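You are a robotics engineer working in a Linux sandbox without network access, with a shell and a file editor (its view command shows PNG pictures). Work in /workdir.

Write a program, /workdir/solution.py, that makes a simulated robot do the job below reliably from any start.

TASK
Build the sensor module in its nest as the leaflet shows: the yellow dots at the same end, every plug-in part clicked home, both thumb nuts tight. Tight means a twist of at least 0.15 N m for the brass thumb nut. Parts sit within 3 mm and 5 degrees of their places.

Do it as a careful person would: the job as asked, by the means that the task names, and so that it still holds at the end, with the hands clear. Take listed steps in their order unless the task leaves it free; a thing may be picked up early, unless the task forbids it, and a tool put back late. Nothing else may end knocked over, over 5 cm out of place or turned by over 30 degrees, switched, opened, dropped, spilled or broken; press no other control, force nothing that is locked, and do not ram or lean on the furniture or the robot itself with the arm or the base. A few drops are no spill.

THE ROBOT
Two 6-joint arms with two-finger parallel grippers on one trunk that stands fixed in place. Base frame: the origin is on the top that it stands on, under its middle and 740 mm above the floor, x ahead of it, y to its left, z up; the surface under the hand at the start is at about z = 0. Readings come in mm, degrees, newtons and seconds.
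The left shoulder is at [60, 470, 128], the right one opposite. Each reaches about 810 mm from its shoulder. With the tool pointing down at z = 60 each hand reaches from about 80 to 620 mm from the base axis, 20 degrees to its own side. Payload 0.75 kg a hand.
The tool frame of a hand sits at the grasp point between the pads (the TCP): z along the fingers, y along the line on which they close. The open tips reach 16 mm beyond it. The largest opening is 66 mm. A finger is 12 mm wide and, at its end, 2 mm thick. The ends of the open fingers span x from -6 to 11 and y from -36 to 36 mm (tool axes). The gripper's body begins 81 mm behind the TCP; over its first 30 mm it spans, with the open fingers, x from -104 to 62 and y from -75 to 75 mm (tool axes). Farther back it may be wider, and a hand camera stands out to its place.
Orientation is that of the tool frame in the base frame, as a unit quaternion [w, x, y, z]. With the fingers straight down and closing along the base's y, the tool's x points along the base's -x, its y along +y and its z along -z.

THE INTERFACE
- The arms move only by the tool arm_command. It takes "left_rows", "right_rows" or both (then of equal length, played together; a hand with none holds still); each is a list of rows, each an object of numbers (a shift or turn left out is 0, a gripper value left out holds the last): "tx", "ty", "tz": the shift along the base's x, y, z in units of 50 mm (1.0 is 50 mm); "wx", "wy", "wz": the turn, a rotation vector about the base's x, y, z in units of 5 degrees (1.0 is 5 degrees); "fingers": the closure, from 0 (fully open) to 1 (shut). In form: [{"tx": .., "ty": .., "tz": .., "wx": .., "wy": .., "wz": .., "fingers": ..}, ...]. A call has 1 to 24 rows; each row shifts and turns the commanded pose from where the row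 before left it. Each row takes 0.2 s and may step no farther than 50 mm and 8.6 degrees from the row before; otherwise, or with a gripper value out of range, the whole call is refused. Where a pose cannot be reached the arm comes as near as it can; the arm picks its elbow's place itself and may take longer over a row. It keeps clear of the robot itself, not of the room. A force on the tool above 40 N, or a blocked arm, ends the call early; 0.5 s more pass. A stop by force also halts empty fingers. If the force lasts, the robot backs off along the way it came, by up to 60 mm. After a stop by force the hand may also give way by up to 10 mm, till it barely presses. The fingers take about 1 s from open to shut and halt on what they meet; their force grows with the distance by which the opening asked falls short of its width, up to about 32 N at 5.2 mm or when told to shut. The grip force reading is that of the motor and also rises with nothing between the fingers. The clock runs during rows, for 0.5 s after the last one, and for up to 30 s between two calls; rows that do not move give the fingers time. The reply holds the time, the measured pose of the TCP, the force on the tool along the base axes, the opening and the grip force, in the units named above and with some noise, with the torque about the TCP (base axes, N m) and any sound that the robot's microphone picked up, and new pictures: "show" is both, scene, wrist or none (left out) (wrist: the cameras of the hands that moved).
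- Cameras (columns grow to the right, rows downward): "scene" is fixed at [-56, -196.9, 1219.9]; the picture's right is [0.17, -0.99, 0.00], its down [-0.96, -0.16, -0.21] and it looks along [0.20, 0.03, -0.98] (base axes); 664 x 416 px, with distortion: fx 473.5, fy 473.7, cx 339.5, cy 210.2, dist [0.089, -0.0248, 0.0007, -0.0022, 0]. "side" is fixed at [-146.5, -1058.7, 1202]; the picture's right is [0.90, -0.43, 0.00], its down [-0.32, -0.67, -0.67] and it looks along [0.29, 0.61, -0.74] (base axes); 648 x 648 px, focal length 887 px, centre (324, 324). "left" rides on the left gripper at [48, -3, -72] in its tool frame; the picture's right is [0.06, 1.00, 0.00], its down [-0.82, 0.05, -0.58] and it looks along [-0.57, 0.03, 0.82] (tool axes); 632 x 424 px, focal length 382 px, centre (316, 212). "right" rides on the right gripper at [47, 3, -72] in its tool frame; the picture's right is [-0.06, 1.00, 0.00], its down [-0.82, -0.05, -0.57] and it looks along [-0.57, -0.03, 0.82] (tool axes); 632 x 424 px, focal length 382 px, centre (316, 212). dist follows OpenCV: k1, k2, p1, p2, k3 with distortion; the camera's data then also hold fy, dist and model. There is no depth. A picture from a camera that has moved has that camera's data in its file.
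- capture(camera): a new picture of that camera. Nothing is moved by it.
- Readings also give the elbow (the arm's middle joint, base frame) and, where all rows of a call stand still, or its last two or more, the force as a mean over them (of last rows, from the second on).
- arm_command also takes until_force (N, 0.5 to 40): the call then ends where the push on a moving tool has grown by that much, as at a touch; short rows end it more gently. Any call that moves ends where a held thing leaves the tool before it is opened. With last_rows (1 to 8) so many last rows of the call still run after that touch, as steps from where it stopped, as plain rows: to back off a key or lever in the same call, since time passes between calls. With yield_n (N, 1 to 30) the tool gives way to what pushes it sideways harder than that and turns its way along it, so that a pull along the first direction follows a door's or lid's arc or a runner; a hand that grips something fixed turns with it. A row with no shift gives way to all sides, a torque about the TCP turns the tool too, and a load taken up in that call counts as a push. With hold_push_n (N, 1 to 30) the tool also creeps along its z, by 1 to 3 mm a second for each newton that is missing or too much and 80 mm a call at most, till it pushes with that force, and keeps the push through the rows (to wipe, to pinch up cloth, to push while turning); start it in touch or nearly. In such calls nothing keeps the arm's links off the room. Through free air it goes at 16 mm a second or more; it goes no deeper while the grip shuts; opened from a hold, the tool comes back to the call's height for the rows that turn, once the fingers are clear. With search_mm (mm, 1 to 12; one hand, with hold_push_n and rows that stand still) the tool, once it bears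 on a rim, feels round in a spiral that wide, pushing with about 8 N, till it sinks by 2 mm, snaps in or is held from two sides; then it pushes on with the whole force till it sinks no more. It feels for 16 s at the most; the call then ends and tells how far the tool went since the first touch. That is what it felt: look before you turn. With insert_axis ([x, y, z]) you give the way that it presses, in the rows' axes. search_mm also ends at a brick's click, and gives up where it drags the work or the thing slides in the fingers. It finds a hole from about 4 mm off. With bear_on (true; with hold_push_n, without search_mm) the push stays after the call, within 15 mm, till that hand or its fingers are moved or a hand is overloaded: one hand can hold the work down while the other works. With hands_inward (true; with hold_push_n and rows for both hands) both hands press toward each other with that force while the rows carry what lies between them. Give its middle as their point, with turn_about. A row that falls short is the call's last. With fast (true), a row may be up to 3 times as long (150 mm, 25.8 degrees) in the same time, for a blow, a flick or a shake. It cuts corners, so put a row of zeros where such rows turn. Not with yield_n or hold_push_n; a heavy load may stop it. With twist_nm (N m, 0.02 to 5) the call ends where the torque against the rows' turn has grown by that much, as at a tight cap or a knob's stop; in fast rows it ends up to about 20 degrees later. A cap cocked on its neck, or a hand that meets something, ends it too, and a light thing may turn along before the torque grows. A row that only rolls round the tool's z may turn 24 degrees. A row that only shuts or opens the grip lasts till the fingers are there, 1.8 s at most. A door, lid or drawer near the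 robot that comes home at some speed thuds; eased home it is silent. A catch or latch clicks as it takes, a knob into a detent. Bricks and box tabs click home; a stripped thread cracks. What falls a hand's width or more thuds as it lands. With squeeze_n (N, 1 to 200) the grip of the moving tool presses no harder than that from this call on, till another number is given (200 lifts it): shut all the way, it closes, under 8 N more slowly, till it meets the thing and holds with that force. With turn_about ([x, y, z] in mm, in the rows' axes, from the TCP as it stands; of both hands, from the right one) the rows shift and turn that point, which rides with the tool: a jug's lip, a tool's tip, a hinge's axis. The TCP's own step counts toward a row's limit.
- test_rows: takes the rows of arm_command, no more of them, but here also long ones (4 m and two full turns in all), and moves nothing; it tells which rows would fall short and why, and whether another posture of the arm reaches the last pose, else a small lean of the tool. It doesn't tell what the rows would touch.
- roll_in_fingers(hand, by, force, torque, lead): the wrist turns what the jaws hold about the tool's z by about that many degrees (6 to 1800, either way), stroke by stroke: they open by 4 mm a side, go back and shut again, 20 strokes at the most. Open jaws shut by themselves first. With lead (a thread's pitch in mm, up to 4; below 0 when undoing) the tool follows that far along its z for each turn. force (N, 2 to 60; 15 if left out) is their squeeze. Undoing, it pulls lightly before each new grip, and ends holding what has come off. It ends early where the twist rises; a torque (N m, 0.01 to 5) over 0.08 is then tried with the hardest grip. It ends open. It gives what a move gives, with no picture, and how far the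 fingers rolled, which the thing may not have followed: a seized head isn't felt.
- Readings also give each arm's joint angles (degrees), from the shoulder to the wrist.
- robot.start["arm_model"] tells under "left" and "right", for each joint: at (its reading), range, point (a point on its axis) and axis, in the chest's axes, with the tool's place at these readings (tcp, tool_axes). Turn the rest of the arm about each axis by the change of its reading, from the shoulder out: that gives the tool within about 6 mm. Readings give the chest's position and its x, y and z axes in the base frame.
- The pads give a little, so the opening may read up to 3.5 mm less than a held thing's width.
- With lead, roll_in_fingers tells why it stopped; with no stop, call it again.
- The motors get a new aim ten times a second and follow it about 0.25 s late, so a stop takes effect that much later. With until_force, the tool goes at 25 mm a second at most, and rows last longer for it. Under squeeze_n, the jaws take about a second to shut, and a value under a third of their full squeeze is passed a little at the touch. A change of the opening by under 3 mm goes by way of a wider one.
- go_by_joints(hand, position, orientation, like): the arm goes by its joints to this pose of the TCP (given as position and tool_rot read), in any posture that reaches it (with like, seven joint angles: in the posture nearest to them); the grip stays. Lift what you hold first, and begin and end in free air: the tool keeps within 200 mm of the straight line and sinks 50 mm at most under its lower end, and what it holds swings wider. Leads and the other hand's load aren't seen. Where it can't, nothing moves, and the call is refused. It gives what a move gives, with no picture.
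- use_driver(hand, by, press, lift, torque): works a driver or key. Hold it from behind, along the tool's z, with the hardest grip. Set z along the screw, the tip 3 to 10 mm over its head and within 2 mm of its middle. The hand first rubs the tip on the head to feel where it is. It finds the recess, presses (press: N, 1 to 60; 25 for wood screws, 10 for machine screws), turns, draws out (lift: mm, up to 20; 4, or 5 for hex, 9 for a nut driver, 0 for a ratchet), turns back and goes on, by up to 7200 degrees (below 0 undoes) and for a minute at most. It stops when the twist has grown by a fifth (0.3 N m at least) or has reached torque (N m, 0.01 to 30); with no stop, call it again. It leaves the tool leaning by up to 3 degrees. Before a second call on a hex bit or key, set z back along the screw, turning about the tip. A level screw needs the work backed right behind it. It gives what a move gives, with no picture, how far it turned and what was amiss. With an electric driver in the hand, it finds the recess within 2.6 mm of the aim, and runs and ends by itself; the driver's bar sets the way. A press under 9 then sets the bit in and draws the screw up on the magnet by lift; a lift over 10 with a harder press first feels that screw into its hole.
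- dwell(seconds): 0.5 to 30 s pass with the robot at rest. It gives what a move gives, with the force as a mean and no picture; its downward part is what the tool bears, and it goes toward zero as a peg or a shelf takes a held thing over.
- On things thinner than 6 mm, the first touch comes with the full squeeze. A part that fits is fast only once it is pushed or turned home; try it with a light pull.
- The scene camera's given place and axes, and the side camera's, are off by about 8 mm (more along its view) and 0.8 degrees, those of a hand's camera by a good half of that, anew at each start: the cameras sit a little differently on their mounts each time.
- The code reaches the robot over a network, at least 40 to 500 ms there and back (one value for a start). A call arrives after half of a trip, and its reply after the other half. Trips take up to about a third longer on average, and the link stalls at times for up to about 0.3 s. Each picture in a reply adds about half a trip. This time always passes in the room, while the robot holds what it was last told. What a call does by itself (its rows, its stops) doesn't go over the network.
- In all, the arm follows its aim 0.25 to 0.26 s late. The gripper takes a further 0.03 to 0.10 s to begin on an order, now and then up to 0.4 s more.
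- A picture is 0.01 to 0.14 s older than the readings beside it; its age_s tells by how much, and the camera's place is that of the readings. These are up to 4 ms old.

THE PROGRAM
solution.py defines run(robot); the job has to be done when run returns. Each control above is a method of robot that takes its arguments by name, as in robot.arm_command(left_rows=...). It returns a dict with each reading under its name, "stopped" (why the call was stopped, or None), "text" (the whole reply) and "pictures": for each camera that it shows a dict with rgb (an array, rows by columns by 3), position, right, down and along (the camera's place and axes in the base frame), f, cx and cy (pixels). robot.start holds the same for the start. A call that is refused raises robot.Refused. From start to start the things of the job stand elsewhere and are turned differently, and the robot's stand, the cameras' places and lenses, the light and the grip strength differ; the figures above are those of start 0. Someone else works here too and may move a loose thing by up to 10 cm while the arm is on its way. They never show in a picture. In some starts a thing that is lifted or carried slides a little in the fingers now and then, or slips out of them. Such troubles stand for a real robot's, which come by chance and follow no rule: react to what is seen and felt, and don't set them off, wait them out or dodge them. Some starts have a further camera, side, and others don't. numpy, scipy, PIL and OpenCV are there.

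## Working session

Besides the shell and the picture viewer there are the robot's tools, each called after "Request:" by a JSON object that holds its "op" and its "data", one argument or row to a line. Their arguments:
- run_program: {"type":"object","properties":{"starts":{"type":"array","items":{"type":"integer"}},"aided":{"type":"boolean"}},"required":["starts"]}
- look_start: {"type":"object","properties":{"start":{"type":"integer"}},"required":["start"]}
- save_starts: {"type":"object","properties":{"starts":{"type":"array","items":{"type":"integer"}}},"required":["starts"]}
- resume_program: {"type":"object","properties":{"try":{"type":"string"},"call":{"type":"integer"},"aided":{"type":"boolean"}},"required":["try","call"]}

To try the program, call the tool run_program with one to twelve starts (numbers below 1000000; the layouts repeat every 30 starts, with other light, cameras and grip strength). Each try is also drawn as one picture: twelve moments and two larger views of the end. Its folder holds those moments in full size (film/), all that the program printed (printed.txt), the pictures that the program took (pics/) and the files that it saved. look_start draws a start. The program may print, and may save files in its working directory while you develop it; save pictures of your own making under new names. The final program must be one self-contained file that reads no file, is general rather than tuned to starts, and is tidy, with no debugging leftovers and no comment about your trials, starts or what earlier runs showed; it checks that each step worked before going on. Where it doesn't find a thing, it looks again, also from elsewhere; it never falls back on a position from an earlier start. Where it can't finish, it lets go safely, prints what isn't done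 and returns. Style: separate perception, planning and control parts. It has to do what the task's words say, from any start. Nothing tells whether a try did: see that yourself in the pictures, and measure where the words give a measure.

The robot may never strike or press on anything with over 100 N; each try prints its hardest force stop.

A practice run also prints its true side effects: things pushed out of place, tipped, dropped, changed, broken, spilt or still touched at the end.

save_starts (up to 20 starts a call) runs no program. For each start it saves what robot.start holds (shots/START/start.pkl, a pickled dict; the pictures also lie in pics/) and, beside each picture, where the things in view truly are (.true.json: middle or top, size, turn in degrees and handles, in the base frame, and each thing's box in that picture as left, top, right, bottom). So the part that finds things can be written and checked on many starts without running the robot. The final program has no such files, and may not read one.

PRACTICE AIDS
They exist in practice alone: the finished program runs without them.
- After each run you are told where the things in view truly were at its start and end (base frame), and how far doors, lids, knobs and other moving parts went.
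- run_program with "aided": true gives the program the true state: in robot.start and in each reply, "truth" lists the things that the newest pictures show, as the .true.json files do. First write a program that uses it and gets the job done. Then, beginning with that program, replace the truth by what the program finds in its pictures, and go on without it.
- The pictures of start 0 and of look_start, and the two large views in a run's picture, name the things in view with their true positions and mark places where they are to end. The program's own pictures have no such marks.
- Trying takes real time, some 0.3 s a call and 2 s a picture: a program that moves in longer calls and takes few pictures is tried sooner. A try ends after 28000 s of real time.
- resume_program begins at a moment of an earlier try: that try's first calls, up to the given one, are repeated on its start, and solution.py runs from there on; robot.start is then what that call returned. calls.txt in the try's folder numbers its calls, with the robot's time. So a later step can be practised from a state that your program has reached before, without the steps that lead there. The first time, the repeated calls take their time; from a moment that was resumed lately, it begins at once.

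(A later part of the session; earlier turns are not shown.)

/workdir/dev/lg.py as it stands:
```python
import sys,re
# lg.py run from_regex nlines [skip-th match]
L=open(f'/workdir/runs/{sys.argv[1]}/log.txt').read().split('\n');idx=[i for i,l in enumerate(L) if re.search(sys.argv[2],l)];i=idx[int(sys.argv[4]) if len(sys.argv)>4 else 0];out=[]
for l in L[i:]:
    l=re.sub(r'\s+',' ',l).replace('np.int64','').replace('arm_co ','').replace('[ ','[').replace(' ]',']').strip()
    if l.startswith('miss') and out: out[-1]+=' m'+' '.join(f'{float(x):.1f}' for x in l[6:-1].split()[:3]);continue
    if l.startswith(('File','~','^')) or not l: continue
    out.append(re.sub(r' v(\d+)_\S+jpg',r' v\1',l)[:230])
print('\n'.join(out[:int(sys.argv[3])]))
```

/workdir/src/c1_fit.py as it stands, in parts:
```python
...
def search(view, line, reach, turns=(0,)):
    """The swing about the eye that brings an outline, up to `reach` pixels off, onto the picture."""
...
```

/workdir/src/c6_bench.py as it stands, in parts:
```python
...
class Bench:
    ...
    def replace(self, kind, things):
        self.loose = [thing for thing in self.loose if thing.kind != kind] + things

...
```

Request:
{"op": "run_program", "data": {
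  "starts": [0,1,3,4,5,6,7,8],
  "aided": true
}}

```text
start 0: the program ran to its end; ended at 1554 s after 602 calls; force stops 0; side effects: none; picture: runs/024_start0/film.png
truly, at the start (base frame, mm): circuit board middle [89.0, -280.0, 5.0], turned -172.0 degrees; clear cover middle [415.0, -524.0, 28.0], turned -89.0 degrees; spacer middle [430.0, 93.0, 7.0], turned 147.0 degrees; spacer middle [168.0, 64.0, 7.0], turned -165.0 degrees; spacer middle [284.0, 397.0, 7.0], turned 35.0 degrees; spacer middle [475.0, 244.0, 7.0], turned -13.0 degrees; terminal plug middle [244.0, 280.0, 15.0], turned 59.0 degrees; blade fuse middle [381.0, -90.0, 5.0], turned 113.0 degrees; blade fuse middle [146.0, -94.0, 5.0], turned 145.0 degrees; relay middle [164.0, -147.0, 16.0], turned -65.0 degrees; red sensor card middle [237.0, 159.0, 25.0], turned -92.0 degrees; blue sensor card middle [301.0, 308.0, 25.0], turned -92.0 degrees; yellow sensor card middle [239.0, 259.0, 25.0], turned -92.0 degrees; terminal plug middle [62.0, 175.0, 12.0], turned -12.0 degrees; brass thumb nut middle [387.0, 301.0, 16.0], turned 164.0 degrees; brass thumb nut middle [352.0, 180.0, 16.0], turned -28.0 degrees
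truly, at the end (base frame, mm): circuit board middle [270.0, -101.0, 47.0], turned -90.0 degrees; clear cover middle [270.0, -101.0, 55.0], turned 90.0 degrees; spacer middle [255.0, -183.0, 35.0], turned 77.0 degrees; spacer middle [256.0, -17.0, 35.0], turned 36.0 degrees; spacer middle [286.0, -17.0, 35.0], turned 65.0 degrees; terminal plug middle [271.0, -34.0, 58.0], turned -91.0 degrees; blade fuse middle [271.0, -53.0, 58.0], turned -90.0 degrees; blade fuse middle [271.0, -72.0, 58.0], turned -90.0 degrees; relay middle [270.0, -91.0, 62.0], turned -90.0 degrees; red sensor card middle [270.0, -110.0, 62.0], turned -90.0 degrees; blue sensor card middle [127.0, -20.0, 4.0], turned -142.0 degrees; yellow sensor card middle [112.0, 86.0, 4.0], turned 127.0 degrees; terminal plug middle [270.0, -167.0, 57.0], turned 90.0 degrees; brass thumb nut middle [271.0, 32.0, 41.0], turned 9.0 degrees; brass thumb nut middle [270.0, -232.0, 41.0], turned 96.0 degrees; board rest middle [250.0, -430.0, 7.0], turned -90.0 degrees
blue card: the blue card has shifted too far in the fingers
blue card: the blue card isn't where it was seen
blue card: the blue card isn't where it was seen
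SKIP blue card skip
yellow card: [ 267. -152.   96.] is out of reach
yellow card: the yellow card has shifted too far in the fingers
yellow card: the yellow card isn't where it was seen
SKIP yellow card skip

start 1: the program ran to its end; ended at 899 s after 426 calls; force stops 0; side effects: none; picture: runs/024_start1/film.png
truly, at the start (base frame, mm): circuit board middle [22.0, -265.0, 5.0], turned -149.0 degrees; clear cover middle [330.0, -477.0, 28.0], turned -88.0 degrees; spacer middle [533.0, 148.0, 7.0], turned 42.0 degrees; spacer middle [368.0, -157.0, 7.0], turned 98.0 degrees; spacer middle [72.0, 197.0, 7.0], turned -34.0 degrees; spacer middle [302.0, -200.0, 7.0], turned -21.0 degrees; terminal plug middle [332.0, 172.0, 20.0], turned 94.0 degrees; blade fuse middle [222.0, 344.0, 5.0], turned 78.0 degrees; blade fuse middle [359.0, 14.0, 5.0], turned 161.0 degrees; relay middle [335.0, 277.0, 24.0], turned -129.0 degrees; red sensor card middle [190.0, 105.0, 25.0], turned -90.0 degrees; blue sensor card middle [250.0, 255.0, 25.0], turned -90.0 degrees; yellow sensor card middle [190.0, 205.0, 25.0], turned -90.0 degrees; terminal plug middle [346.0, 138.0, 20.0], turned 50.0 degrees; brass thumb nut middle [462.0, 82.0, 8.0], turned 147.0 degrees; brass thumb nut middle [368.0, -69.0, 8.0], turned 111.0 degrees
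truly, at the end (base frame, mm): circuit board middle [83.0, -93.0, 8.0], turned -180.0 degrees; clear cover middle [330.0, -477.0, 28.0], turned -88.0 degrees; spacer middle [236.0, -234.0, 35.0], turned -62.0 degrees; spacer middle [236.0, -68.0, 35.0], turned -61.0 degrees; spacer middle [206.0, -233.0, 35.0], turned 26.0 degrees; spacer middle [206.0, -68.0, 35.0], turned -108.0 degrees; terminal plug middle [331.0, 173.0, 20.0], turned 94.0 degrees; blade fuse middle [321.0, -36.0, 5.0], turned -117.0 degrees; blade fuse middle [96.0, 94.0, 5.0], turned 150.0 degrees; relay middle [95.0, -93.0, 23.0], turned 0.0 degrees; red sensor card middle [73.0, -92.0, 22.0], turned 1.0 degrees; blue sensor card middle [54.0, -93.0, 21.0], turned 0.0 degrees; yellow sensor card middle [35.0, -93.0, 21.0], turned 0.0 degrees; terminal plug middle [345.0, 139.0, 20.0], turned 50.0 degrees; brass thumb nut middle [462.0, 82.0, 8.0], turned 147.0 degrees; brass thumb nut middle [368.0, -69.0, 8.0], turned 111.0 degrees
board: the right arm stopped: stopped in row 9 (right hand): the held thing left the tool; the commanded pose is now the measured one
yellow card: the yellow card isn't where it was seen
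yellow card: the yellow card isn't where it was seen
relay: the relay doesn't sit right
relay: the place of the relay isn't seen
relay: the place of the relay isn't seen
SKIP relay skip
fuse: the place of the fuse isn't seen
fuse: the place of the fuse isn't seen
fuse: the place of the fuse isn't seen
SKIP fuse skip
fuse: the place of the fuse isn't seen
RuntimeError('too many setbacks') left ['fuse', 'plug', 'plug', 'cover', 'nut', 'nut']

start 3: the program ran to its end; ended at 1253 s after 528 calls; force stops 0; side effects: none; picture: runs/024_start3/film.png
truly, at the start (base frame, mm): circuit board middle [8.0, -250.0, 5.0], turned 92.0 degrees; clear cover middle [340.0, -293.0, 28.0], turned 96.0 degrees; spacer middle [313.0, 140.0, 7.0], turned 76.0 degrees; spacer middle [371.0, 453.0, 7.0], turned 19.0 degrees; spacer middle [418.0, 104.0, 7.0], turned 147.0 degrees; spacer middle [307.0, -38.0, 7.0], turned -153.0 degrees; terminal plug middle [301.0, 304.0, 20.0], turned -9.0 degrees; blade fuse middle [210.0, 186.0, 13.0], turned 104.0 degrees; blade fuse middle [373.0, -72.0, 5.0], turned 137.0 degrees; relay middle [197.0, 282.0, 24.0], turned -32.0 degrees; red sensor card middle [169.0, 224.0, 25.0], turned -95.0 degrees; blue sensor card middle [243.0, 368.0, 25.0], turned -95.0 degrees; yellow sensor card middle [179.0, 323.0, 25.0], turned -95.0 degrees; terminal plug middle [284.0, 150.0, 7.0], turned 102.0 degrees; brass thumb nut middle [486.0, 298.0, 8.0], turned 171.0 degrees; brass thumb nut middle [362.0, 91.0, 8.0], turned 135.0 degrees
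truly, at the end (base frame, mm): circuit board middle [220.0, -49.0, 47.0], turned -90.0 degrees; clear cover middle [220.0, -50.0, 56.0], turned -90.0 degrees; spacer middle [235.0, -132.0, 35.0], turned -176.0 degrees; spacer middle [235.0, 34.0, 35.0], turned -56.0 degrees; spacer middle [205.0, -132.0, 35.0], turned -18.0 degrees; spacer middle [206.0, 34.0, 35.0], turned 127.0 degrees; terminal plug middle [219.0, 17.0, 57.0], turned 90.0 degrees; blade fuse middle [219.0, -2.0, 58.0], turned -90.0 degrees; blade fuse middle [219.0, -21.0, 58.0], turned -90.0 degrees; relay middle [220.0, -40.0, 61.0], turned 90.0 degrees; red sensor card middle [219.0, -59.0, 61.0], turned 90.0 degrees; blue sensor card middle [340.0, 33.0, 4.0], turned -111.0 degrees; yellow sensor card middle [219.0, -97.0, 61.0], turned 90.0 degrees; terminal plug middle [220.0, -116.0, 57.0], turned 90.0 degrees; brass thumb nut middle [221.0, 83.0, 41.0], turned -31.0 degrees; brass thumb nut middle [220.0, -181.0, 41.0], turned 135.0 degrees
board: the place of the board isn't seen
blue card: the blue card has shifted too far in the fingers
blue card: the blue card isn't where it was seen
blue card: the blue card isn't where it was seen
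SKIP blue card skip
nut: the place of the nut isn't seen

start 4: the program ran to its end; ended at 1129 s after 454 calls; force stops 0; side effects: none; picture: runs/024_start4/film.png
truly, at the start (base frame, mm): circuit board middle [44.0, -223.0, 7.0], turned 26.0 degrees; clear cover middle [473.0, -395.0, 28.0], turned 0.0 degrees; spacer middle [334.0, -41.0, 7.0], turned -155.0 degrees; spacer middle [292.0, 520.0, 7.0], turned 117.0 degrees; spacer middle [182.0, -21.0, 7.0], turned -134.0 degrees; spacer middle [110.0, 50.0, 7.0], turned 40.0 degrees; terminal plug middle [131.0, 330.0, 12.0], turned 131.0 degrees; blade fuse middle [355.0, 390.0, 13.0], turned 108.0 degrees; blade fuse middle [394.0, 132.0, 5.0], turned 42.0 degrees; relay middle [515.0, 471.0, 16.0], turned 93.0 degrees; red sensor card middle [240.0, 255.0, 25.0], turned -90.0 degrees; blue sensor card middle [300.0, 405.0, 25.0], turned -90.0 degrees; yellow sensor card middle [240.0, 355.0, 25.0], turned -90.0 degrees; terminal plug middle [161.0, 237.0, 12.0], turned -7.0 degrees; brass thumb nut middle [409.0, 363.0, 16.0], turned 61.0 degrees; brass thumb nut middle [331.0, 326.0, 16.0], turned -68.0 degrees
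truly, at the end (base frame, mm): circuit board middle [270.0, -1.0, 47.0], turned -90.0 degrees; clear cover middle [271.0, -2.0, 56.0], turned -90.0 degrees; spacer middle [255.0, 82.0, 35.0], turned 83.0 degrees; spacer middle [284.0, -84.0, 35.0], turned -70.0 degrees; spacer middle [285.0, 82.0, 35.0], turned 163.0 degrees; spacer middle [254.0, -84.0, 35.0], turned 116.0 degrees; terminal plug middle [270.0, 66.0, 57.0], turned -91.0 degrees; blade fuse middle [269.0, 28.0, 58.0], turned -90.0 degrees; blade fuse middle [270.0, 47.0, 58.0], turned -90.0 degrees; relay middle [270.0, 9.0, 61.0], turned 89.0 degrees; red sensor card middle [270.0, -10.0, 62.0], turned 89.0 degrees; blue sensor card middle [269.0, -29.0, 61.0], turned -91.0 degrees; yellow sensor card middle [96.0, 88.0, 4.0], turned -46.0 degrees; terminal plug middle [269.0, -67.0, 57.0], turned 89.0 degrees; brass thumb nut middle [269.0, -133.0, 41.0], turned -159.0 degrees; brass thumb nut middle [270.0, 131.0, 41.0], turned 74.0 degrees
spacer: the spacer isn't where it was seen
spacer: the spacer has shifted too far in the fingers
board: the place of the board isn't seen
yellow card: the yellow card has shifted too far in the fingers
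yellow card: the fingers closed to 0 mm on the yellow card
yellow card: the fingers closed to 0 mm on the yellow card
SKIP yellow card skip

start 5: the program ran to its end; ended at 645 s after 313 calls; force stops 0; side effects: none; picture: runs/024_start5/film.png
truly, at the start (base frame, mm): circuit board middle [100.0, -292.0, 14.0], turned -161.0 degrees; clear cover middle [480.0, -366.0, 28.0], turned -175.0 degrees; spacer middle [432.0, 390.0, 6.0], turned -93.0 degrees; spacer middle [80.0, 226.0, 7.0], turned -130.0 degrees; spacer middle [384.0, -65.0, 7.0], turned -112.0 degrees; spacer middle [253.0, 492.0, 7.0], turned 59.0 degrees; terminal plug middle [382.0, 470.0, 7.0], turned 101.0 degrees; blade fuse middle [210.0, 486.0, 5.0], turned 5.0 degrees; blade fuse middle [469.0, 52.0, 5.0], turned -33.0 degrees; relay middle [310.0, 471.0, 7.0], turned 65.0 degrees; red sensor card middle [240.0, 255.0, 25.0], turned -90.0 degrees; blue sensor card middle [300.0, 405.0, 25.0], turned -90.0 degrees; yellow sensor card middle [240.0, 355.0, 25.0], turned -90.0 degrees; terminal plug middle [300.0, 305.0, 21.0], turned -90.0 degrees; brass thumb nut middle [477.0, 342.0, 8.0], turned 101.0 degrees; brass thumb nut middle [575.0, 223.0, 8.0], turned -47.0 degrees
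truly, at the end (base frame, mm): circuit board middle [266.0, 1.0, 47.0], turned -90.0 degrees; clear cover middle [480.0, -366.0, 28.0], turned -175.0 degrees; spacer middle [286.0, -83.0, 35.0], turned 157.0 degrees; spacer middle [256.0, 83.0, 35.0], turned -166.0 degrees; spacer middle [286.0, 83.0, 35.0], turned 108.0 degrees; spacer middle [256.0, -84.0, 35.0], turned 55.0 degrees; terminal plug middle [383.0, 465.0, 7.0], turned 86.0 degrees; blade fuse middle [461.0, 26.0, 13.0], turned 122.0 degrees; blade fuse middle [469.0, 52.0, 5.0], turned -33.0 degrees; relay middle [276.0, 10.0, 58.0], turned -91.0 degrees; red sensor card middle [276.0, -9.0, 57.0], turned 90.0 degrees; blue sensor card middle [276.0, -28.0, 57.0], turned -90.0 degrees; yellow sensor card middle [104.0, -90.0, 3.0], turned 174.0 degrees; terminal plug middle [96.0, 90.0, 12.0], turned 180.0 degrees; brass thumb nut middle [477.0, 342.0, 8.0], turned 101.0 degrees; brass thumb nut middle [575.0, 223.0, 8.0], turned -47.0 degrees
spacer: the spacer isn't where it was seen
yellow card: the yellow card has shifted too far in the fingers
SKIP yellow card the hand can't be freed
fuse: the left arm stopped: stopped in row 1 (left hand): the held thing left the tool; the commanded pose is now the measured one
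fuse: no grasp brings the fuse to its place
fuse: no grasp brings the fuse to its place
SKIP fuse skip
fuse: no grasp brings the fuse to its place
fuse: no grasp brings the fuse to its place
fuse: no grasp brings the fuse to its place
SKIP fuse skip
plug: the place of the plug isn't seen
plug: the place of the plug isn't seen
RuntimeError('too many setbacks') left ['plug', 'plug', 'cover', 'nut', 'nut']

start 6: the program ran to its end; ended at 1281 s after 579 calls; force stops 1, the hardest at 40 N; side effects: none; picture: runs/024_start6/film.png
truly, at the start (base frame, mm): circuit board middle [104.0, -301.0, 5.0], turned -156.0 degrees; clear cover middle [411.0, -203.0, 28.0], turned -108.0 degrees; spacer middle [409.0, 191.0, 7.0], turned -46.0 degrees; spacer middle [373.0, 76.0, 7.0], turned 65.0 degrees; spacer middle [458.0, 74.0, 7.0], turned 149.0 degrees; spacer middle [418.0, 56.0, 7.0], turned 69.0 degrees; terminal plug middle [93.0, 338.0, 12.0], turned -88.0 degrees; blade fuse middle [470.0, 209.0, 5.0], turned 78.0 degrees; blade fuse middle [384.0, -15.0, 5.0], turned 131.0 degrees; relay middle [193.0, 506.0, 16.0], turned 83.0 degrees; red sensor card middle [240.0, 255.0, 25.0], turned -90.0 degrees; blue sensor card middle [300.0, 405.0, 25.0], turned -90.0 degrees; yellow sensor card middle [240.0, 355.0, 25.0], turned -90.0 degrees; terminal plug middle [91.0, 251.0, 12.0], turned -177.0 degrees; brass thumb nut middle [353.0, 439.0, 16.0], turned 157.0 degrees; brass thumb nut middle [387.0, 317.0, 16.0], turned 81.0 degrees
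truly, at the end (base frame, mm): circuit board middle [270.0, 1.0, 47.0], turned -90.0 degrees; clear cover middle [270.0, 0.0, 55.0], turned 90.0 degrees; spacer middle [285.0, -82.0, 35.0], turned 26.0 degrees; spacer middle [286.0, 83.0, 35.0], turned -105.0 degrees; spacer middle [255.0, -82.0, 35.0], turned -170.0 degrees; spacer middle [256.0, 84.0, 35.0], turned 134.0 degrees; terminal plug middle [270.0, -65.0, 57.0], turned -90.0 degrees; blade fuse middle [270.0, 49.0, 58.0], turned -90.0 degrees; blade fuse middle [270.0, 30.0, 58.0], turned -90.0 degrees; relay middle [270.0, 11.0, 62.0], turned -90.0 degrees; red sensor card middle [111.0, -80.0, 4.0], turned -162.0 degrees; blue sensor card middle [270.0, -27.0, 61.0], turned 90.0 degrees; yellow sensor card middle [270.0, -46.0, 61.0], turned 90.0 degrees; terminal plug middle [270.0, 68.0, 57.0], turned -90.0 degrees; brass thumb nut middle [271.0, -131.0, 41.0], turned 177.0 degrees; brass thumb nut middle [271.0, 133.0, 41.0], turned -75.0 degrees
spacer: the spacer isn't where it was seen
red card: the red card has shifted too far in the fingers
red card: the red card isn't where it was seen
red card: the fingers closed to 0 mm on the red card
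SKIP red card skip
nut: the left arm stopped: stopped in row 13 (left hand): the force on the tool passed its limit at 40 N (the readings are from after the stop); the commanded pose is now the measured one

start 7: the program ran to its end; ended at 1313 s after 604 calls; force stops 0; side effects: none; picture: runs/024_start7/film.png
truly, at the start (base frame, mm): circuit board middle [107.0, -205.0, 5.0], turned 100.0 degrees; clear cover middle [348.0, -303.0, 28.0], turned -91.0 degrees; spacer middle [158.0, 641.0, 7.0], turned -118.0 degrees; spacer middle [95.0, 346.0, 7.0], turned -66.0 degrees; spacer middle [231.0, 583.0, 7.0], turned -100.0 degrees; spacer middle [294.0, 564.0, 7.0], turned -123.0 degrees; terminal plug middle [366.0, 439.0, 20.0], turned -88.0 degrees; blade fuse middle [405.0, 242.0, 5.0], turned -43.0 degrees; blade fuse middle [390.0, 42.0, 5.0], turned 5.0 degrees; relay middle [150.0, 202.0, 16.0], turned -10.0 degrees; red sensor card middle [240.0, 355.0, 25.0], turned -90.0 degrees; blue sensor card middle [300.0, 505.0, 25.0], turned -90.0 degrees; yellow sensor card middle [240.0, 455.0, 25.0], turned -90.0 degrees; terminal plug middle [165.0, 278.0, 12.0], turned 29.0 degrees; brass thumb nut middle [396.0, 475.0, 16.0], turned -90.0 degrees; brass thumb nut middle [440.0, 420.0, 12.0], turned -84.0 degrees
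truly, at the end (base frame, mm): circuit board middle [270.0, 100.0, 47.0], turned -90.0 degrees; clear cover middle [270.0, 100.0, 55.0], turned 90.0 degrees; spacer middle [256.0, 184.0, 35.0], turned 97.0 degrees; spacer middle [255.0, 18.0, 35.0], turned -9.0 degrees; spacer middle [285.0, 18.0, 35.0], turned -143.0 degrees; spacer middle [286.0, 183.0, 35.0], turned 102.0 degrees; terminal plug middle [270.0, 167.0, 57.0], turned 90.0 degrees; blade fuse middle [270.0, 129.0, 58.0], turned -90.0 degrees; blade fuse middle [271.0, 146.0, 56.0], turned 104.0 degrees; relay middle [270.0, 110.0, 61.0], turned -90.0 degrees; red sensor card middle [270.0, 91.0, 61.0], turned -90.0 degrees; blue sensor card middle [270.0, 72.0, 61.0], turned 90.0 degrees; yellow sensor card middle [270.0, 53.0, 62.0], turned -90.0 degrees; terminal plug middle [270.0, 34.0, 57.0], turned 90.0 degrees; brass thumb nut middle [271.0, 233.0, 41.0], turned -41.0 degrees; brass thumb nut middle [271.0, -31.0, 41.0], turned 165.0 degrees
board: the place of the board isn't seen
yellow card: the yellow card isn't where it was seen
yellow card: the fingers closed to 0 mm on the yellow card
fuse: the fuse doesn't sit right
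SKIP fuse no fuse is to be seen

start 8: the program ran to its end; ended at 1186 s after 572 calls; force stops 0; side effects: none; picture: runs/024_start8/film.png
truly, at the start (base frame, mm): circuit board middle [62.0, -316.0, 5.0], turned -166.0 degrees; clear cover middle [359.0, -305.0, 28.0], turned -94.0 degrees; spacer middle [264.0, 438.0, 15.0], turned 158.0 degrees; spacer middle [16.0, 267.0, 7.0], turned 52.0 degrees; spacer middle [120.0, 88.0, 7.0], turned -14.0 degrees; spacer middle [351.0, 161.0, 7.0], turned -129.0 degrees; terminal plug middle [229.0, 322.0, 20.0], turned -167.0 degrees; blade fuse middle [509.0, 359.0, 5.0], turned -106.0 degrees; blade fuse middle [377.0, 101.0, 5.0], turned 95.0 degrees; relay middle [564.0, 229.0, 16.0], turned 165.0 degrees; red sensor card middle [240.0, 255.0, 25.0], turned -90.0 degrees; blue sensor card middle [300.0, 405.0, 25.0], turned -90.0 degrees; yellow sensor card middle [240.0, 355.0, 25.0], turned -90.0 degrees; terminal plug middle [326.0, 291.0, 20.0], turned -32.0 degrees; brass thumb nut middle [270.0, 501.0, 8.0], turned -119.0 degrees; brass thumb nut middle [472.0, 255.0, 8.0], turned 8.0 degrees
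truly, at the end (base frame, mm): circuit board middle [271.0, 1.0, 47.0], turned -90.0 degrees; clear cover middle [270.0, 1.0, 56.0], turned 90.0 degrees; spacer middle [255.0, -82.0, 35.0], turned -119.0 degrees; spacer middle [286.0, 83.0, 35.0], turned 66.0 degrees; spacer middle [285.0, -82.0, 35.0], turned -62.0 degrees; spacer middle [256.0, 84.0, 35.0], turned 154.0 degrees; terminal plug middle [270.0, -66.0, 57.0], turned -89.0 degrees; blade fuse middle [271.0, 48.0, 58.0], turned -90.0 degrees; blade fuse middle [271.0, 29.0, 58.0], turned -90.0 degrees; relay middle [271.0, 10.0, 61.0], turned 90.0 degrees; red sensor card middle [270.0, -9.0, 62.0], turned 90.0 degrees; blue sensor card middle [270.0, -28.0, 61.0], turned -91.0 degrees; yellow sensor card middle [270.0, -47.0, 61.0], turned 89.0 degrees; terminal plug middle [271.0, 67.0, 57.0], turned 90.0 degrees; brass thumb nut middle [103.0, -87.0, 8.0], turned 40.0 degrees; brass thumb nut middle [271.0, -131.0, 41.0], turned -170.0 degrees
red card: the red card has shifted too far in the fingers
red card: the red card has shifted too far in the fingers
blue card: the blue card has slipped
nut: the nut doesn't go in
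nut: the nut has shifted too far in the fingers
nut: the nut has slipped
SKIP nut skip
```

```bash
cd /workdir; for s in 0 1 3 4 5 6 7 8; do grep -E "^=====|^DONE" runs/024_start$s/log.txt | tail -2 | tr '\n' ' '; echo; done; python3 dev/lg.py 024_start0 '===== blue' 52 | cut -c1-190
```

```text
===== nut t1328 cpu66 real1823 rss358 DONE real2265 
===== fuse t720 cpu47 real917 rss358 ===== fuse t860 cpu55 real1074 rss358 
===== nut t1013 cpu61 real1417 rss358 DONE real1892 
===== nut t930 cpu48 real1304 rss356 DONE real1693 
===== fuse t582 cpu42 real765 rss358 ===== plug t587 cpu44 real774 rss358 
===== nut t1026 cpu53 real1436 rss358 DONE real1953 
===== nut t1106 cpu60 real1659 rss358 DONE real2095 
===== nut t979 cpu58 real1378 rss358 DONE real1716 
===== blue card t357 cpu27 real445 rss357
#155 t361.3 l r14 [291.2 343.4 163.7] w 66.0 F [10. -7. 2.]
fit inspect tray sup0.60 n499 [0.7 -0.3 0.7 -0.1 -0. -0.2] v045
inspected blue card ('[299.4 304.6 8.1] tilt0.0 yaw89.7', 0.14) was [302. 303. 22.] v046
TRUE [301.0, 308.0, 25.0] tilt 0 yaw -92.0 [9.0, 40.0]
plan left 0 20 final cost0.6+4.2 open42,42 tilt20,20 cpu0.0
#156 t364.5 l r8 [304.4 298.9 64.1] w 41.9 F [3. -2. 6.]
fit refit blue card sup0.61 n97 [0.6 1.4 0.9 0. -0. -1.1] v047
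#157 t366.0 l r2 [304. 299.8 59.4] w 41.9 F [2. -3. 6.] m0.8 -0.8 0.9
#158 t367.2 l r2 [304.4 300.7 58.9] w 41.9 F [6. -6. 1.] m1.2 0.1 0.4
#159 t368.4 l r2 [303.2 301.5 40.] w 41.9 F [3. -2. 7.] m0.2 1.0 0.8
#160 t369.6 l r2 [303. 300.6 37.6] w 41.9 F [-6. 5. 1.] m-0.0 0.1 -1.6
#161 t371.0 l r1 [303.1 300.3 37.6] w 27.0 F [-8. 8. -0.]
#162 t372.8 l r5 [302.9 300.9 68.9] w 27.0 F [1. 1. -9.]
fit hand blue card sup0.73 n79 [2.4 0. -5.9 0.1 -4.8 -0.2] v048
TRUE [300.0, 309.0, 56.0] tilt 0 yaw -92.0 [40.0, 71.0]
#163 t378.8 l r24 [286.2 -91.4 122.1] w 27.0 F [-11. 25. -6.]
#164 t380.8 l r6 [269.6 -122.2 79.1] w 26.7 F [3. -6. 6.]
fit hand blue card sup0.47 n50 [2.6 -0. -5.7 0.1 -1.6 0.] v049
TRUE [270.0, -129.0, 72.0] tilt 5 yaw 90.0 [56.0, 87.0]
fit sight board sup0.59 n666 [1.5 -1.7 1. -0.2 0. 0.2] v050
SETBACK the blue card has shifted too far in the fingers
plan left 0 20 [136. -8. 0.] tilt0.0 yaw0.0 cost0.6+0.6 open42,42 tilt20,20 cpu0.7
#165 t386.6 l r19 [147.4 -6.2 33.3] w 26.7 F [2. -5. 6.]
#166 t388.0 l r2 [146.9 -6.3 21.5] w 26.7 F [7. -11. 16.] m1.4 -1.3 7.4
#167 t389.2 l r2 [146.6 -6.8 21.5] w 26.7 F [1. 3. 15.] m1.1 -1.8 7.5
#168 t390.4 l r2 [146.4 -7.2 21.3] w 27.0 F [8. -9. 26.] m0.9 -2.2 12.8
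#169 t391.6 l r1 [145.3 -7.9 10.9] w 40.9 F [6. -13. 14.]
#170 t393.8 l r7 [146.2 -7.1 38.1] w 41.9 F [-2. 2. -8.]
#171 t396.4 l r8 [102.7 -35.9 152.2] w 66.0 F [-2. 31. -9.]
inspected blue card ('[135.2 -8.8 3.3] tilt90.0 yaw80.4', 0.23) was [136. -8. 16.] v051
TRUE [154.0, -7.0, 4.0] tilt 90 yaw -12.0 [0.0, 7.0]
plan left 0 90 [128.2 -21.4 3.3] tilt90.0 yaw60.0 cost0.3+0.3 open42,42 tilt0,0 cpu2.2
#172 t404.8 l r24 [156.8 -10.1 116.3] w 41.9 F [4. -18. 3.]
#173 t406.2 l r3 [156.5 -8. 35.2] w 41.9 F [1. -5. 5.]
fit refit blue card sup0.79 n106 [1.9 0.1 0.1 0. 0.6 0.1] v052
#174 t407.7 l r2 [157.5 -8.1 26.6] w 41.9 F [-4. 18. 0.] m-0.1 -0.0 -1.4
#175 t408.9 l r2 [157.8 -8.8 15.1] w 41.9 F [1. -5. 5.] m0.3 -0.9 1.1
#176 t410.1 l r2 [157.5 -8.2 13.8] w 41.9 F [4. -15. -5.] m-0.0 -0.2 -0.2
#177 t411.3 l r1 [157.4 -8.1 14.] w 27.0 F [4. -18. 1.]
#178 t412.9 l r4 [157.6 -8.1 42.7] w 27.0 F [-1. 3. -9.]
fit hand blue card sup0.49 n88 [-0.5 -0. 0. 0. -0. 0.1] v053
TRUE [153.0, -7.0, 32.0] tilt 90 yaw 93.0 [29.0, 36.0]
#179 t416.9 l r15 [140.9 -5.1 35.5] w 27.0 F [0. -5. 6.]
fit hand blue card sup0.45 n89 [-0. 0. 0. 0. -0. 0.] v054
TRUE [138.0, -6.0, 25.0] tilt 89 yaw 41.0 [21.0, 29.0]
#180 t418.4 l r2 [139.4 -5.9 18.7] w 27.0 F [2. -6. 6.] m-0.3 -1.3 0.6
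#181 t419.6 l r2 [138.8 -4.1 18.5] w 27.0 F [2. -21. -3.] m-0.9 0.5 0.4
#182 t420.8 l r2 [139.4 -4.6 13.9] w 27.0 F [-0. -5. 9.] m-0.3 -0.1 1.3
#183 t422.9 l r1 [139.4 -4.8 13.9] w 42.2 F [1. -7. 1.]
#184 t424.9 l r6 [139.1 -4.4 40.9] w 42.2 F [-0. 3. -8.]
plan left 0 42 [136. -8. 0.] tilt0.0 yaw60.0 cost4.1+2.8 open42,42 tilt48,42 cpu0.8
```

```bash
cd /workdir; cat > dev/sb.py <<'E'
# python3 dev/sb.py run pattern [before] : context of setbacks
import sys,glob,re
for f in sorted(glob.glob(f'/workdir/runs/{sys.argv[1]}*/log.txt')):
    L=[re.sub(r'\s+',' ',l.replace('arm_co ','')).strip() for l in open(f)]
    L=[l for l in L if not l.startswith('miss') and not l.startswith('CHECK')]
    for i,l in enumerate(L):
        if l.startswith('SETBACK') and re.search(sys.argv[2],l):
            print('--',f.split('/')[-2]); n=int(sys.argv[3]) if len(sys.argv)>3 else 6
            for m in L[max(0,i-n):i+1]: print(re.sub(r'_[a-z_]+\.jpg','',m)[:170])
E
python3 dev/sb.py 024 'card has shifted' 8
```

```text
-- 024_start0
#162 t372.8 l r5 [302.9 300.9 68.9] w 27.0 F [ 1. 1. -9.]
fit hand blue card sup0.73 n79 [ 2.4 0. -5.9 0.1 -4.8 -0.2] v048
TRUE [300.0, 309.0, 56.0] tilt 0 yaw -92.0 [40.0, 71.0]
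#163 t378.8 l r24 [286.2 -91.4 122.1] w 27.0 F [-11. 25. -6.]
#164 t380.8 l r6 [ 269.6 -122.2 79.1] w 26.7 F [ 3. -6. 6.]
fit hand blue card sup0.47 n50 [ 2.6 -0. -5.7 0.1 -1.6 0. ] v049
TRUE [270.0, -129.0, 72.0] tilt 5 yaw 90.0 [56.0, 87.0]
fit sight board sup0.59 n666 [ 1.5 -1.7 1. -0.2 0. 0.2] v050
SETBACK the blue card has shifted too far in the fingers
-- 024_start0
#285 t671.0 r r1 [95.5 91.3 28.9] w 27.0 F [-0. -0. 6.]
#286 t673.0 r r6 [95.3 91.8 59.9] w 27.0 F [ 0. -2. -8.]
fit hand yellow card sup0.46 n71 [ 2.3 -0. -8.5 0.1 -22.8 0.3] v079
TRUE [96.0, 93.0, 46.0] tilt 0 yaw 149.0 [31.0, 62.0]
#287 t677.0 r r15 [ 268.4 -153.2 85.4] w 27.0 F [2. 2. 7.]
fit hand yellow card sup0.51 n72 [ 4.1 0. -8.4 0.2 -1.4 0.5] v080
TRUE [269.0, -145.0, 69.0] tilt 23 yaw 90.0 [54.0, 85.0]
fit sight board sup0.40 n383 [ 1.9 -0.1 0.5 0. -0.1 -0. ] v081
SETBACK the yellow card has shifted too far in the fingers
-- 024_start3
#149 t307.5 l r5 [237.3 369.2 69.5] w 27.3 F [ -1. -0. -11.]
fit hand blue card sup0.44 n80 [ 1. 0. 10.1 -0.2 8.7 -0.6] v048
TRUE [242.0, 369.0, 53.0] tilt 0 yaw -95.0 [37.0, 69.0]
#150 t313.2 l r24 [231.6 -54.3 152.9] w 27.3 F [-8. 20. -4.]
#151 t314.8 l r5 [222.4 -74.2 108.3] w 27.3 F [ 0. -1. 4.]
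fit hand blue card sup0.40 n92 [ 4.5 0.1 10.2 -0. -40.5 0.2] v049
TRUE [221.0, -78.0, 88.0] tilt 8 yaw 90.0 [72.0, 104.0]
fit sight board sup0.32 n270 [-0.4 2.3 0. -0.1 0.1 0.1] v050
SETBACK the blue card has shifted too far in the fingers
-- 024_start4
#198 t428.1 l r4 [237.9 350.5 68.3] w 27.2 F [ 1. 1. -12.]
fit hand yellow card sup0.62 n69 [ 2.7 0. -9.1 0.1 -12.5 -0.1] v063
TRUE [237.0, 356.0, 54.0] tilt 0 yaw -90.0 [38.0, 69.0]
#199 t433.8 l r24 [279.2 -4.1 129.4] w 27.2 F [-7. 15. -2.]
#200 t435.6 l r6 [270.5 -39.7 84.1] w 27.2 F [ 2. -4. 6.]
fit hand yellow card sup0.61 n72 [ 1.3 -0. -3.4 0.3 -1.4 0. ] v064
TRUE [270.0, -49.0, 71.0] tilt 13 yaw 89.0 [55.0, 86.0]
fit sight board sup0.50 n642 [ 0.1 1.4 0.6 0. -0. 0.1] v065
SETBACK the yellow card has shifted too far in the fingers
-- 024_start5
#192 t408.4 l r5 [238. 356. 71.3] w 27.1 F [ 1. -1. -10.]
fit hand yellow card sup0.60 n85 [ 3.2 0. -8.7 0.1 -13.5 0.1] v059
TRUE [237.0, 357.0, 54.0] tilt 1 yaw -90.0 [39.0, 70.0]
#193 t414.1 l r24 [283. 1.8 129.1] w 27.1 F [-8. 15. -1.]
#194 t415.9 l r6 [272.3 -31.4 82.8] w 27.1 F [ 2. -4. 6.]
fit hand yellow card sup0.56 n86 [ 0.4 -0. -1.4 0.4 -1.1 -0.5] v060
TRUE [268.0, -46.0, 70.0] tilt 13 yaw 90.0 [54.0, 86.0]
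fit sight board sup0.58 n596 [ 1.4 -1. 1. -0.2 -0. 0.2] v061
SETBACK the yellow card has shifted too far in the fingers
-- 024_start6
#148 t305.3 l r5 [241.1 260.9 68.8] w 26.8 F [ -1. 0. -10.]
fit hand red card sup0.49 n80 [ 6.2 0. -13.9 0.4 -15.1 0.2] v043
TRUE [238.0, 256.0, 54.0] tilt 0 yaw -90.0 [38.0, 69.0]
#149 t310.9 l r24 [275.3 -12.4 103.1] w 26.8 F [-7. 20. -3.]
#150 t312.3 l r4 [270.5 -18.6 79.4] w 26.8 F [ 14. -33. 4.]
fit hand red card sup0.53 n81 [ 0.1 0. 0. 0. -0.1 0. ] v044
TRUE [269.0, -9.0, 66.0] tilt 15 yaw 90.0 [50.0, 82.0]
fit sight board sup0.47 n555 [-0.6 0.7 0.9 0.2 -0. -0. ] v045
SETBACK the red card has shifted too far in the fingers
-- 024_start8
#132 t261.0 l r5 [234.4 256.5 73.4] w 27.2 F [ 0. -0. -10.]
fit hand red card sup0.39 n89 [ 7.1 0. -13.8 0.2 -16.8 0.6] v038
TRUE [239.0, 257.0, 54.0] tilt 0 yaw -90.0 [38.0, 69.0]
#133 t266.6 l r24 [277.4 -8.4 110. ] w 27.2 F [-12. 30. -8.]
#134 t268.2 l r5 [267.8 -20.9 83.9] w 27.2 F [ 13. -30. 1.]
fit hand red card sup0.50 n78 [-2.2 0. 1.6 0.2 -8.7 -1.2] v039
TRUE [270.0, -8.0, 60.0] tilt 18 yaw 91.0 [44.0, 76.0]
fit sight board sup0.47 n653 [-0.9 -0.3 0.8 -0. 0. -0.1] v040
SETBACK the red card has shifted too far in the fingers
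-- 024_start8
#180 t360.6 l r1 [ 96.3 -96. 37.8] w 26.9 F [ 0. -4. 6.]
#181 t362.4 l r6 [ 97.9 -94.5 66.9] w 26.9 F [ 0. 3. -8.]
fit hand red card sup0.57 n79 [ 7.1 0. -14.1 0.1 -14.2 0.2] v049
TRUE [105.0, -88.0, 45.0] tilt 1 yaw 60.0 [29.0, 60.0]
#182 t365.1 l r10 [265.7 -22.9 83.4] w 26.9 F [ 13. -36. 3.]
fit hand red card sup0.49 n79 [-0. 0. -0.2 0. -0.1 -0. ] v050
TRUE [269.0, -13.0, 67.0] tilt 14 yaw 90.0 [51.0, 83.0]
fit sight board sup0.50 n557 [-1.1 1.1 0.4 -0.1 -0. 0. ] v051
SETBACK the red card has shifted too far in the fingers
```

```bash
cd /workdir; cat dev/off.py; cat src/c1_fit.py; python3 - <<'P'
import cv2,numpy as np
fs=['0/v048_hand_blue_card','0/v047_refit_blue_card','3/v048_hand_blue_card','4/v063_hand_yellow_card','6/v043_hand_red_card','8/v049_hand_red_card']
ims=[cv2.imread('runs/024_start'+f+'.jpg')[330:830,380:880] for f in fs]
cv2.imwrite('/tmp/m.png',np.vstack([np.hstack(ims[:3]),np.hstack(ims[3:])]))
P
```

```text
from lib import *
import os,re,json
_c=os.getcwd();os.chdir('/tmp');exec(open('/workdir/dev/harness.py').read());os.chdir(_c)
def job(run,n=None):
    ck=sorted(int(f[3:-4]) for f in os.listdir(f'/workdir/runs/{run}') if f.startswith('ck_'));return Un(open(f'/workdir/runs/{run}/ck_{n or ck[-1]}.pkl','rb')).load()
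def shots(run,m):
    "call number -> Shot"
    W={int(a):float(b) for a,b in re.findall(r'^#(\d+) .*? w ([\d.]+) F',open(f'/workdir/runs/{run}/log.txt').read(),re.M)};out={}
    for f in sorted(glob.glob(f'/workdir/runs/{run}/pics/*_left.json')+glob.glob(f'/workdir/runs/{run}/pics/*_right.json')):
        n,side=os.path.basename(f)[:-5].split('_');n=int(n);out[n]=(f,side,W.get(n,66))
    return out
def load(m,entry):
    f,side,w=entry;p=json.load(open(f));p=p.get('camera',p);a=m.arms[side=='right'];p['rgb']=cv2.imread(f[:-5]+'.png')[...,::-1].copy()
    for k,al in (('f','focal'),): 
        if k not in p: p[k]=p[al]
    return Shot(a,p,a.kinematics.solve(camera_frame(p)@inverse(a.given_mount),-5),w)
# =============================================================================
# Perception: fitting a solid's outline to the edges in a picture
# =============================================================================

class View:
    """A pinhole picture with the camera's pose; `hidden` marks what the fingers cover."""

    def __init__(self, rgb, frame, focal, centre):
        self.rgb, self.frame, self.focal = rgb, frame, focal
        self.centre = np.asarray(centre, float) - 0.5
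        self.smooth = cv2.GaussianBlur(rgb.astype(np.float32), (0, 0), 0.7)
        self.hidden = np.zeros(rgb.shape[:2], bool)

    @property
    def eye(self):
        return self.frame[:3, 3]

    def depth(self, points):
        return (np.asarray(points, float) - self.eye) @ self.frame[:3, 2]

    def project(self, points):
        local = (np.asarray(points, float) - self.eye) @ self.frame[:3, :3]
        return local[..., :2] / np.maximum(local[..., 2:], 1.0) * self.focal + self.centre

    def rays(self, pixels):
        """The directions of sight, scaled to unit depth."""
        flat = (np.asarray(pixels, float) - self.centre) / self.focal
        return np.concatenate([flat, np.ones_like(flat[..., :1])], -1) @ self.frame[:3, :3].T

    def at_height(self, pixels, height):
        rays = self.rays(pixels)
        return self.eye + rays * ((height - self.eye[2]) / np.minimum(rays[..., 2:], -1e-3))

    def sees(self, pixels, border=3):
        rows, columns = self.hidden.shape
        u, v = np.moveaxis(np.round(pixels).astype(int), -1, 0)
        inside = (u >= border) & (u < columns - border) & (v >= border) & (v < rows - border)
        return inside & ~self.hidden[v.clip(0, rows - 1), u.clip(0, columns - 1)]

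    def colours(self, pixels):
        maps = np.asarray(pixels, np.float32).reshape(-1, pixels.shape[-2], 2)
        values = cv2.remap(self.smooth, maps, None, cv2.INTER_LINEAR, borderMode=cv2.BORDER_REPLICATE)
        return values.reshape(*pixels.shape[:-1], 3)


def cast(things, eye, rays):
    """Depth, shaded colour, gloss and thing number of what each ray meets first."""
    depth = np.full(len(rays), np.inf)
    colour = np.tile(np.array(BENCH, float), (len(rays), 1))
    gloss = np.zeros(len(rays), bool)
    owner = np.full(len(rays), -1)
    for number, thing in enumerate(things):
        solid, frame = thing.solid, thing.frame
        hit, piece, normal = solid.cast(apply(inverse(frame), eye), rays @ frame[:3, :3])
        nearer = hit < depth
        shade = thing.light * (0.6 + 0.4 * (normal[nearer] @ frame[2, :3]).clip(0, 1))
        depth[nearer], owner[nearer] = hit[nearer], number
        colour[nearer] = solid.colour[piece[nearer]] * shade[:, None]
        gloss[nearer] = solid.gloss[piece[nearer]]
    return depth, colour, gloss, owner


def contrast(after, before):
    """A colour step as brightness and (weighted) hue terms that don't depend on the lighting."""
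    step = np.log((after + 20) / (before + 20))
    brightness = step.mean(-1, keepdims=True)
    return np.concatenate([brightness, 2.5 * (step - brightness)], -1)


@dataclass
class Outline:
    """Points on a thing's visible edges, with the colour step expected across each."""
    points: np.ndarray
    pixels: np.ndarray
    normals: np.ndarray
    steps: np.ndarray
    gloss: np.ndarray
    pieces: np.ndarray


def image_normals(view, points, tangents):
    along = unit(view.project(points + 0.1 * tangents) - view.project(points))
    return along[:, ::-1] * [1, -1]


def outline(view, thing, others=(), spacing=5.0):
    """The edges of a thing that should show in the view, with the other things around it."""
    frame = thing.frame
    points, tangents, pieces = thing.solid.edges(apply(inverse(frame), view.eye), spacing / view.focal)
    world = apply(frame, points)
    pixels = view.project(world)
    keep = view.sees(pixels) & (view.depth(world) > 20)
    points, pieces, world, pixels = points[keep], pieces[keep], world[keep], pixels[keep]
    normals = image_normals(view, world, tangents[keep] @ frame[:3, :3].T)
    probes = np.concatenate([pixels, pixels + 1.5 * normals, pixels - 1.5 * normals])
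    depth, colour, gloss, _ = cast([thing, *others], view.eye, view.rays(probes))
    colour, gloss = colour.reshape(3, -1, 3), gloss.reshape(3, -1)
    steps = contrast(colour[1], colour[2])
    gloss = gloss[1] | gloss[2]
    steps[gloss, 0] *= 0.3
    keep = (depth[:len(pixels)] > view.depth(world) - 0.3) & (np.linalg.norm(steps, axis=1) > 0.2)
    return Outline(points[keep], pixels[keep], normals[keep], steps[keep], gloss[keep], pieces[keep])


def edge_candidates(view, line, reach, count=4):
    """For each outline point, the offsets of the best matching edges across it and their quality."""
    offsets = np.arange(-reach - 3, reach + 4)
    tangents = line.normals[:, None, ::-1] * [-1, 1]
    across = line.pixels[:, None] + offsets[:, None] * line.normals[:, None]
    profile = sum(view.colours(across + aside * tangents) for aside in (-1.5, 0, 1.5)) / 3
    trust = np.ones_like(line.steps)
    trust[line.gloss, 0] = 0.3
    size = np.linalg.norm(line.steps, axis=1, keepdims=True)
    way = line.steps / size
    channel = way[:, :1] * trust[:, :1] / 3 + 2.5 * way[:, 1:]
    signal = np.einsum("nsc,nc->ns", profile, channel / (profile.mean(1) + 20))
    slope = signal[:, 2:] - signal[:, :-2]
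    before, at, after = slope[:, 1:-3], slope[:, 2:-2], slope[:, 3:-1]
    steps = contrast(profile[:, 5:-1], profile[:, 1:-5]) * trust[:, None]
    matched = np.einsum("nsc,nc->ns", steps, way).clip(0)
    quality = (matched / (0.6 * size)).clip(0, 1) * (matched / (np.linalg.norm(steps, axis=2) + 0.03)) ** 2
    quality *= (at >= before) & (at > after) & view.sees(across[:, 3:-3])
    quality *= np.sqrt((at / (at.max(1, keepdims=True) + 1e-6)).clip(0, 1) * 0.8 + 0.2)
    place = offsets[3:-3] + (0.5 * (before - after) / np.minimum(before - 2 * at + after, -1e-6)).clip(-1, 1)
    best = np.argsort(-quality, axis=1)[:, :count]
    return np.take_along_axis(place, best, 1), np.take_along_axis(quality, best, 1)


@dataclass
class Fit:
    """A fitted pose, the share of its outline that the picture confirms, and how well it is known."""
    frame: np.ndarray
    support: float = 0.0
    count: int = 0
    information: np.ndarray = field(default_factory=lambda: np.zeros((6, 6)))


def align(view, trace, frame, spread, pivot, reaches):
    """Moves a pose until the outline that `trace` gives for it lies on the picture's edges.

    `spread` tells how far the pose may be off, as shifts and turns in the frame `pivot`.
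    """
    twist, prior = np.zeros(6), np.diag(1 / np.square(np.asarray(spread, float)))
    local = inverse(pivot) @ frame
    fit = Fit(frame)
    for reach in reaches:
        line = trace(pivot @ twist_pose(twist) @ local, max(4.0, reach / 2))
        if len(line.points) < 8:
            return Fit(frame)
        places, quality = edge_candidates(view, line, reach)
        points = apply(local, line.points)

        def offsets(at):
            return ((view.project(apply(pivot @ twist_pose(at), points)) - line.pixels) * line.normals).sum(1)

        jacobian = np.stack([offsets(twist + 0.01 * axis) - offsets(twist) for axis in np.eye(6)], 1) / 0.01
        for width in np.geomspace(reach / 1.5, max(0.8, reach / 6), 7):
            misses = places - offsets(twist)[:, None]
            weights = quality ** 2 * np.exp(-0.5 * (misses / width) ** 2)
            weights /= weights.sum(1, keepdims=True) + 0.15
            weights /= 4 * max(width, 1.0) ** 2
            information = jacobian.T * weights.sum(1) @ jacobian
            twist = twist + np.linalg.solve(information + prior, jacobian.T @ (weights * misses).sum(1) - prior @ twist)
        near = np.exp(-0.5 * ((places - offsets(twist)[:, None]) / 1.3) ** 2)
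        fit = Fit(pivot @ twist_pose(twist) @ local, float((quality * near).max(1).mean()), len(points), information)
    return fit


def overlapping(view, thing, others, margin=15):
    """Those of the other things that show near a thing in the picture."""
    def bounds(of):
        pixels = view.project(of.corners)
        return pixels.min(0), pixels.max(0)

    low, high = bounds(thing)
    return [other for other, (begin, end) in ((other, bounds(other)) for other in others if other is not thing)
            if (begin < high + margin).all() and (end > low - margin).all()]


def fit_thing(view, thing, spread, others=(), pivot=None, reaches=(12, 6, 4)):
    others = overlapping(view, thing, others)
    return align(view, lambda at, spacing: outline(view, thing.at(at), others, spacing), thing.frame,
                 spread, pose(thing.middle) if pivot is None else pivot, reaches)


def search(view, line, reach, turns=(0,)):
    """The swing about the eye that brings an outline, up to `reach` pixels off, onto the picture."""
    if len(line.points) < 8:
        return np.eye(4)
    shrink = 3
    span = reach // shrink + 1
    small = cv2.resize(view.smooth, None, fx=1 / shrink, fy=1 / shrink, interpolation=cv2.INTER_AREA)
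    small = contrast(cv2.GaussianBlur(small, (0, 0), 0.8), 0.0)
    slopes = 3 * np.concatenate(np.gradient(small, axis=(1, 0)), 2)
    slopes[cv2.resize(view.hidden.astype(np.uint8), slopes.shape[1::-1]) > 0] = 0
    pad = 2 * span + 20
    slopes = np.pad(slopes, ((pad, pad), (pad, pad), (0, 0)))
    chosen = slice(None, None, len(line.points) // 250 + 1)
    steps = line.steps[chosen] / (line.steps[chosen] ** 2).sum(1, keepdims=True)
    middle = line.pixels.mean(0)
    best = -1.0, np.zeros(2), 0.0
    for angle in turns:
        spin = turn(Z * angle)[:2, :2]
        cells = np.round(((line.pixels[chosen] - middle) @ spin.T + middle - 1) / shrink).astype(int) + pad
        score = np.zeros((2 * span + 1, 2 * span + 1), np.float32)
        for (u, v), normal, step in zip(cells, line.normals[chosen] @ spin.T, steps):
            window = slopes[v - span:v + span + 1, u - span:u + span + 1]
            if window.shape[:2] == score.shape:
                score += (window @ np.outer(normal, step).ravel().astype(np.float32)).clip(0, 0.7)
        if score.max() > best[0]:
            best = score.max(), (np.array(np.unravel_index(score.argmax(), score.shape))[::-1] - span) * shrink, angle
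    was, now = unit(view.rays(middle)), unit(view.rays(middle + best[1]))
    return pose(view.eye, swing(was, now) @ turn(was * best[2])) @ pose(-view.eye)
```

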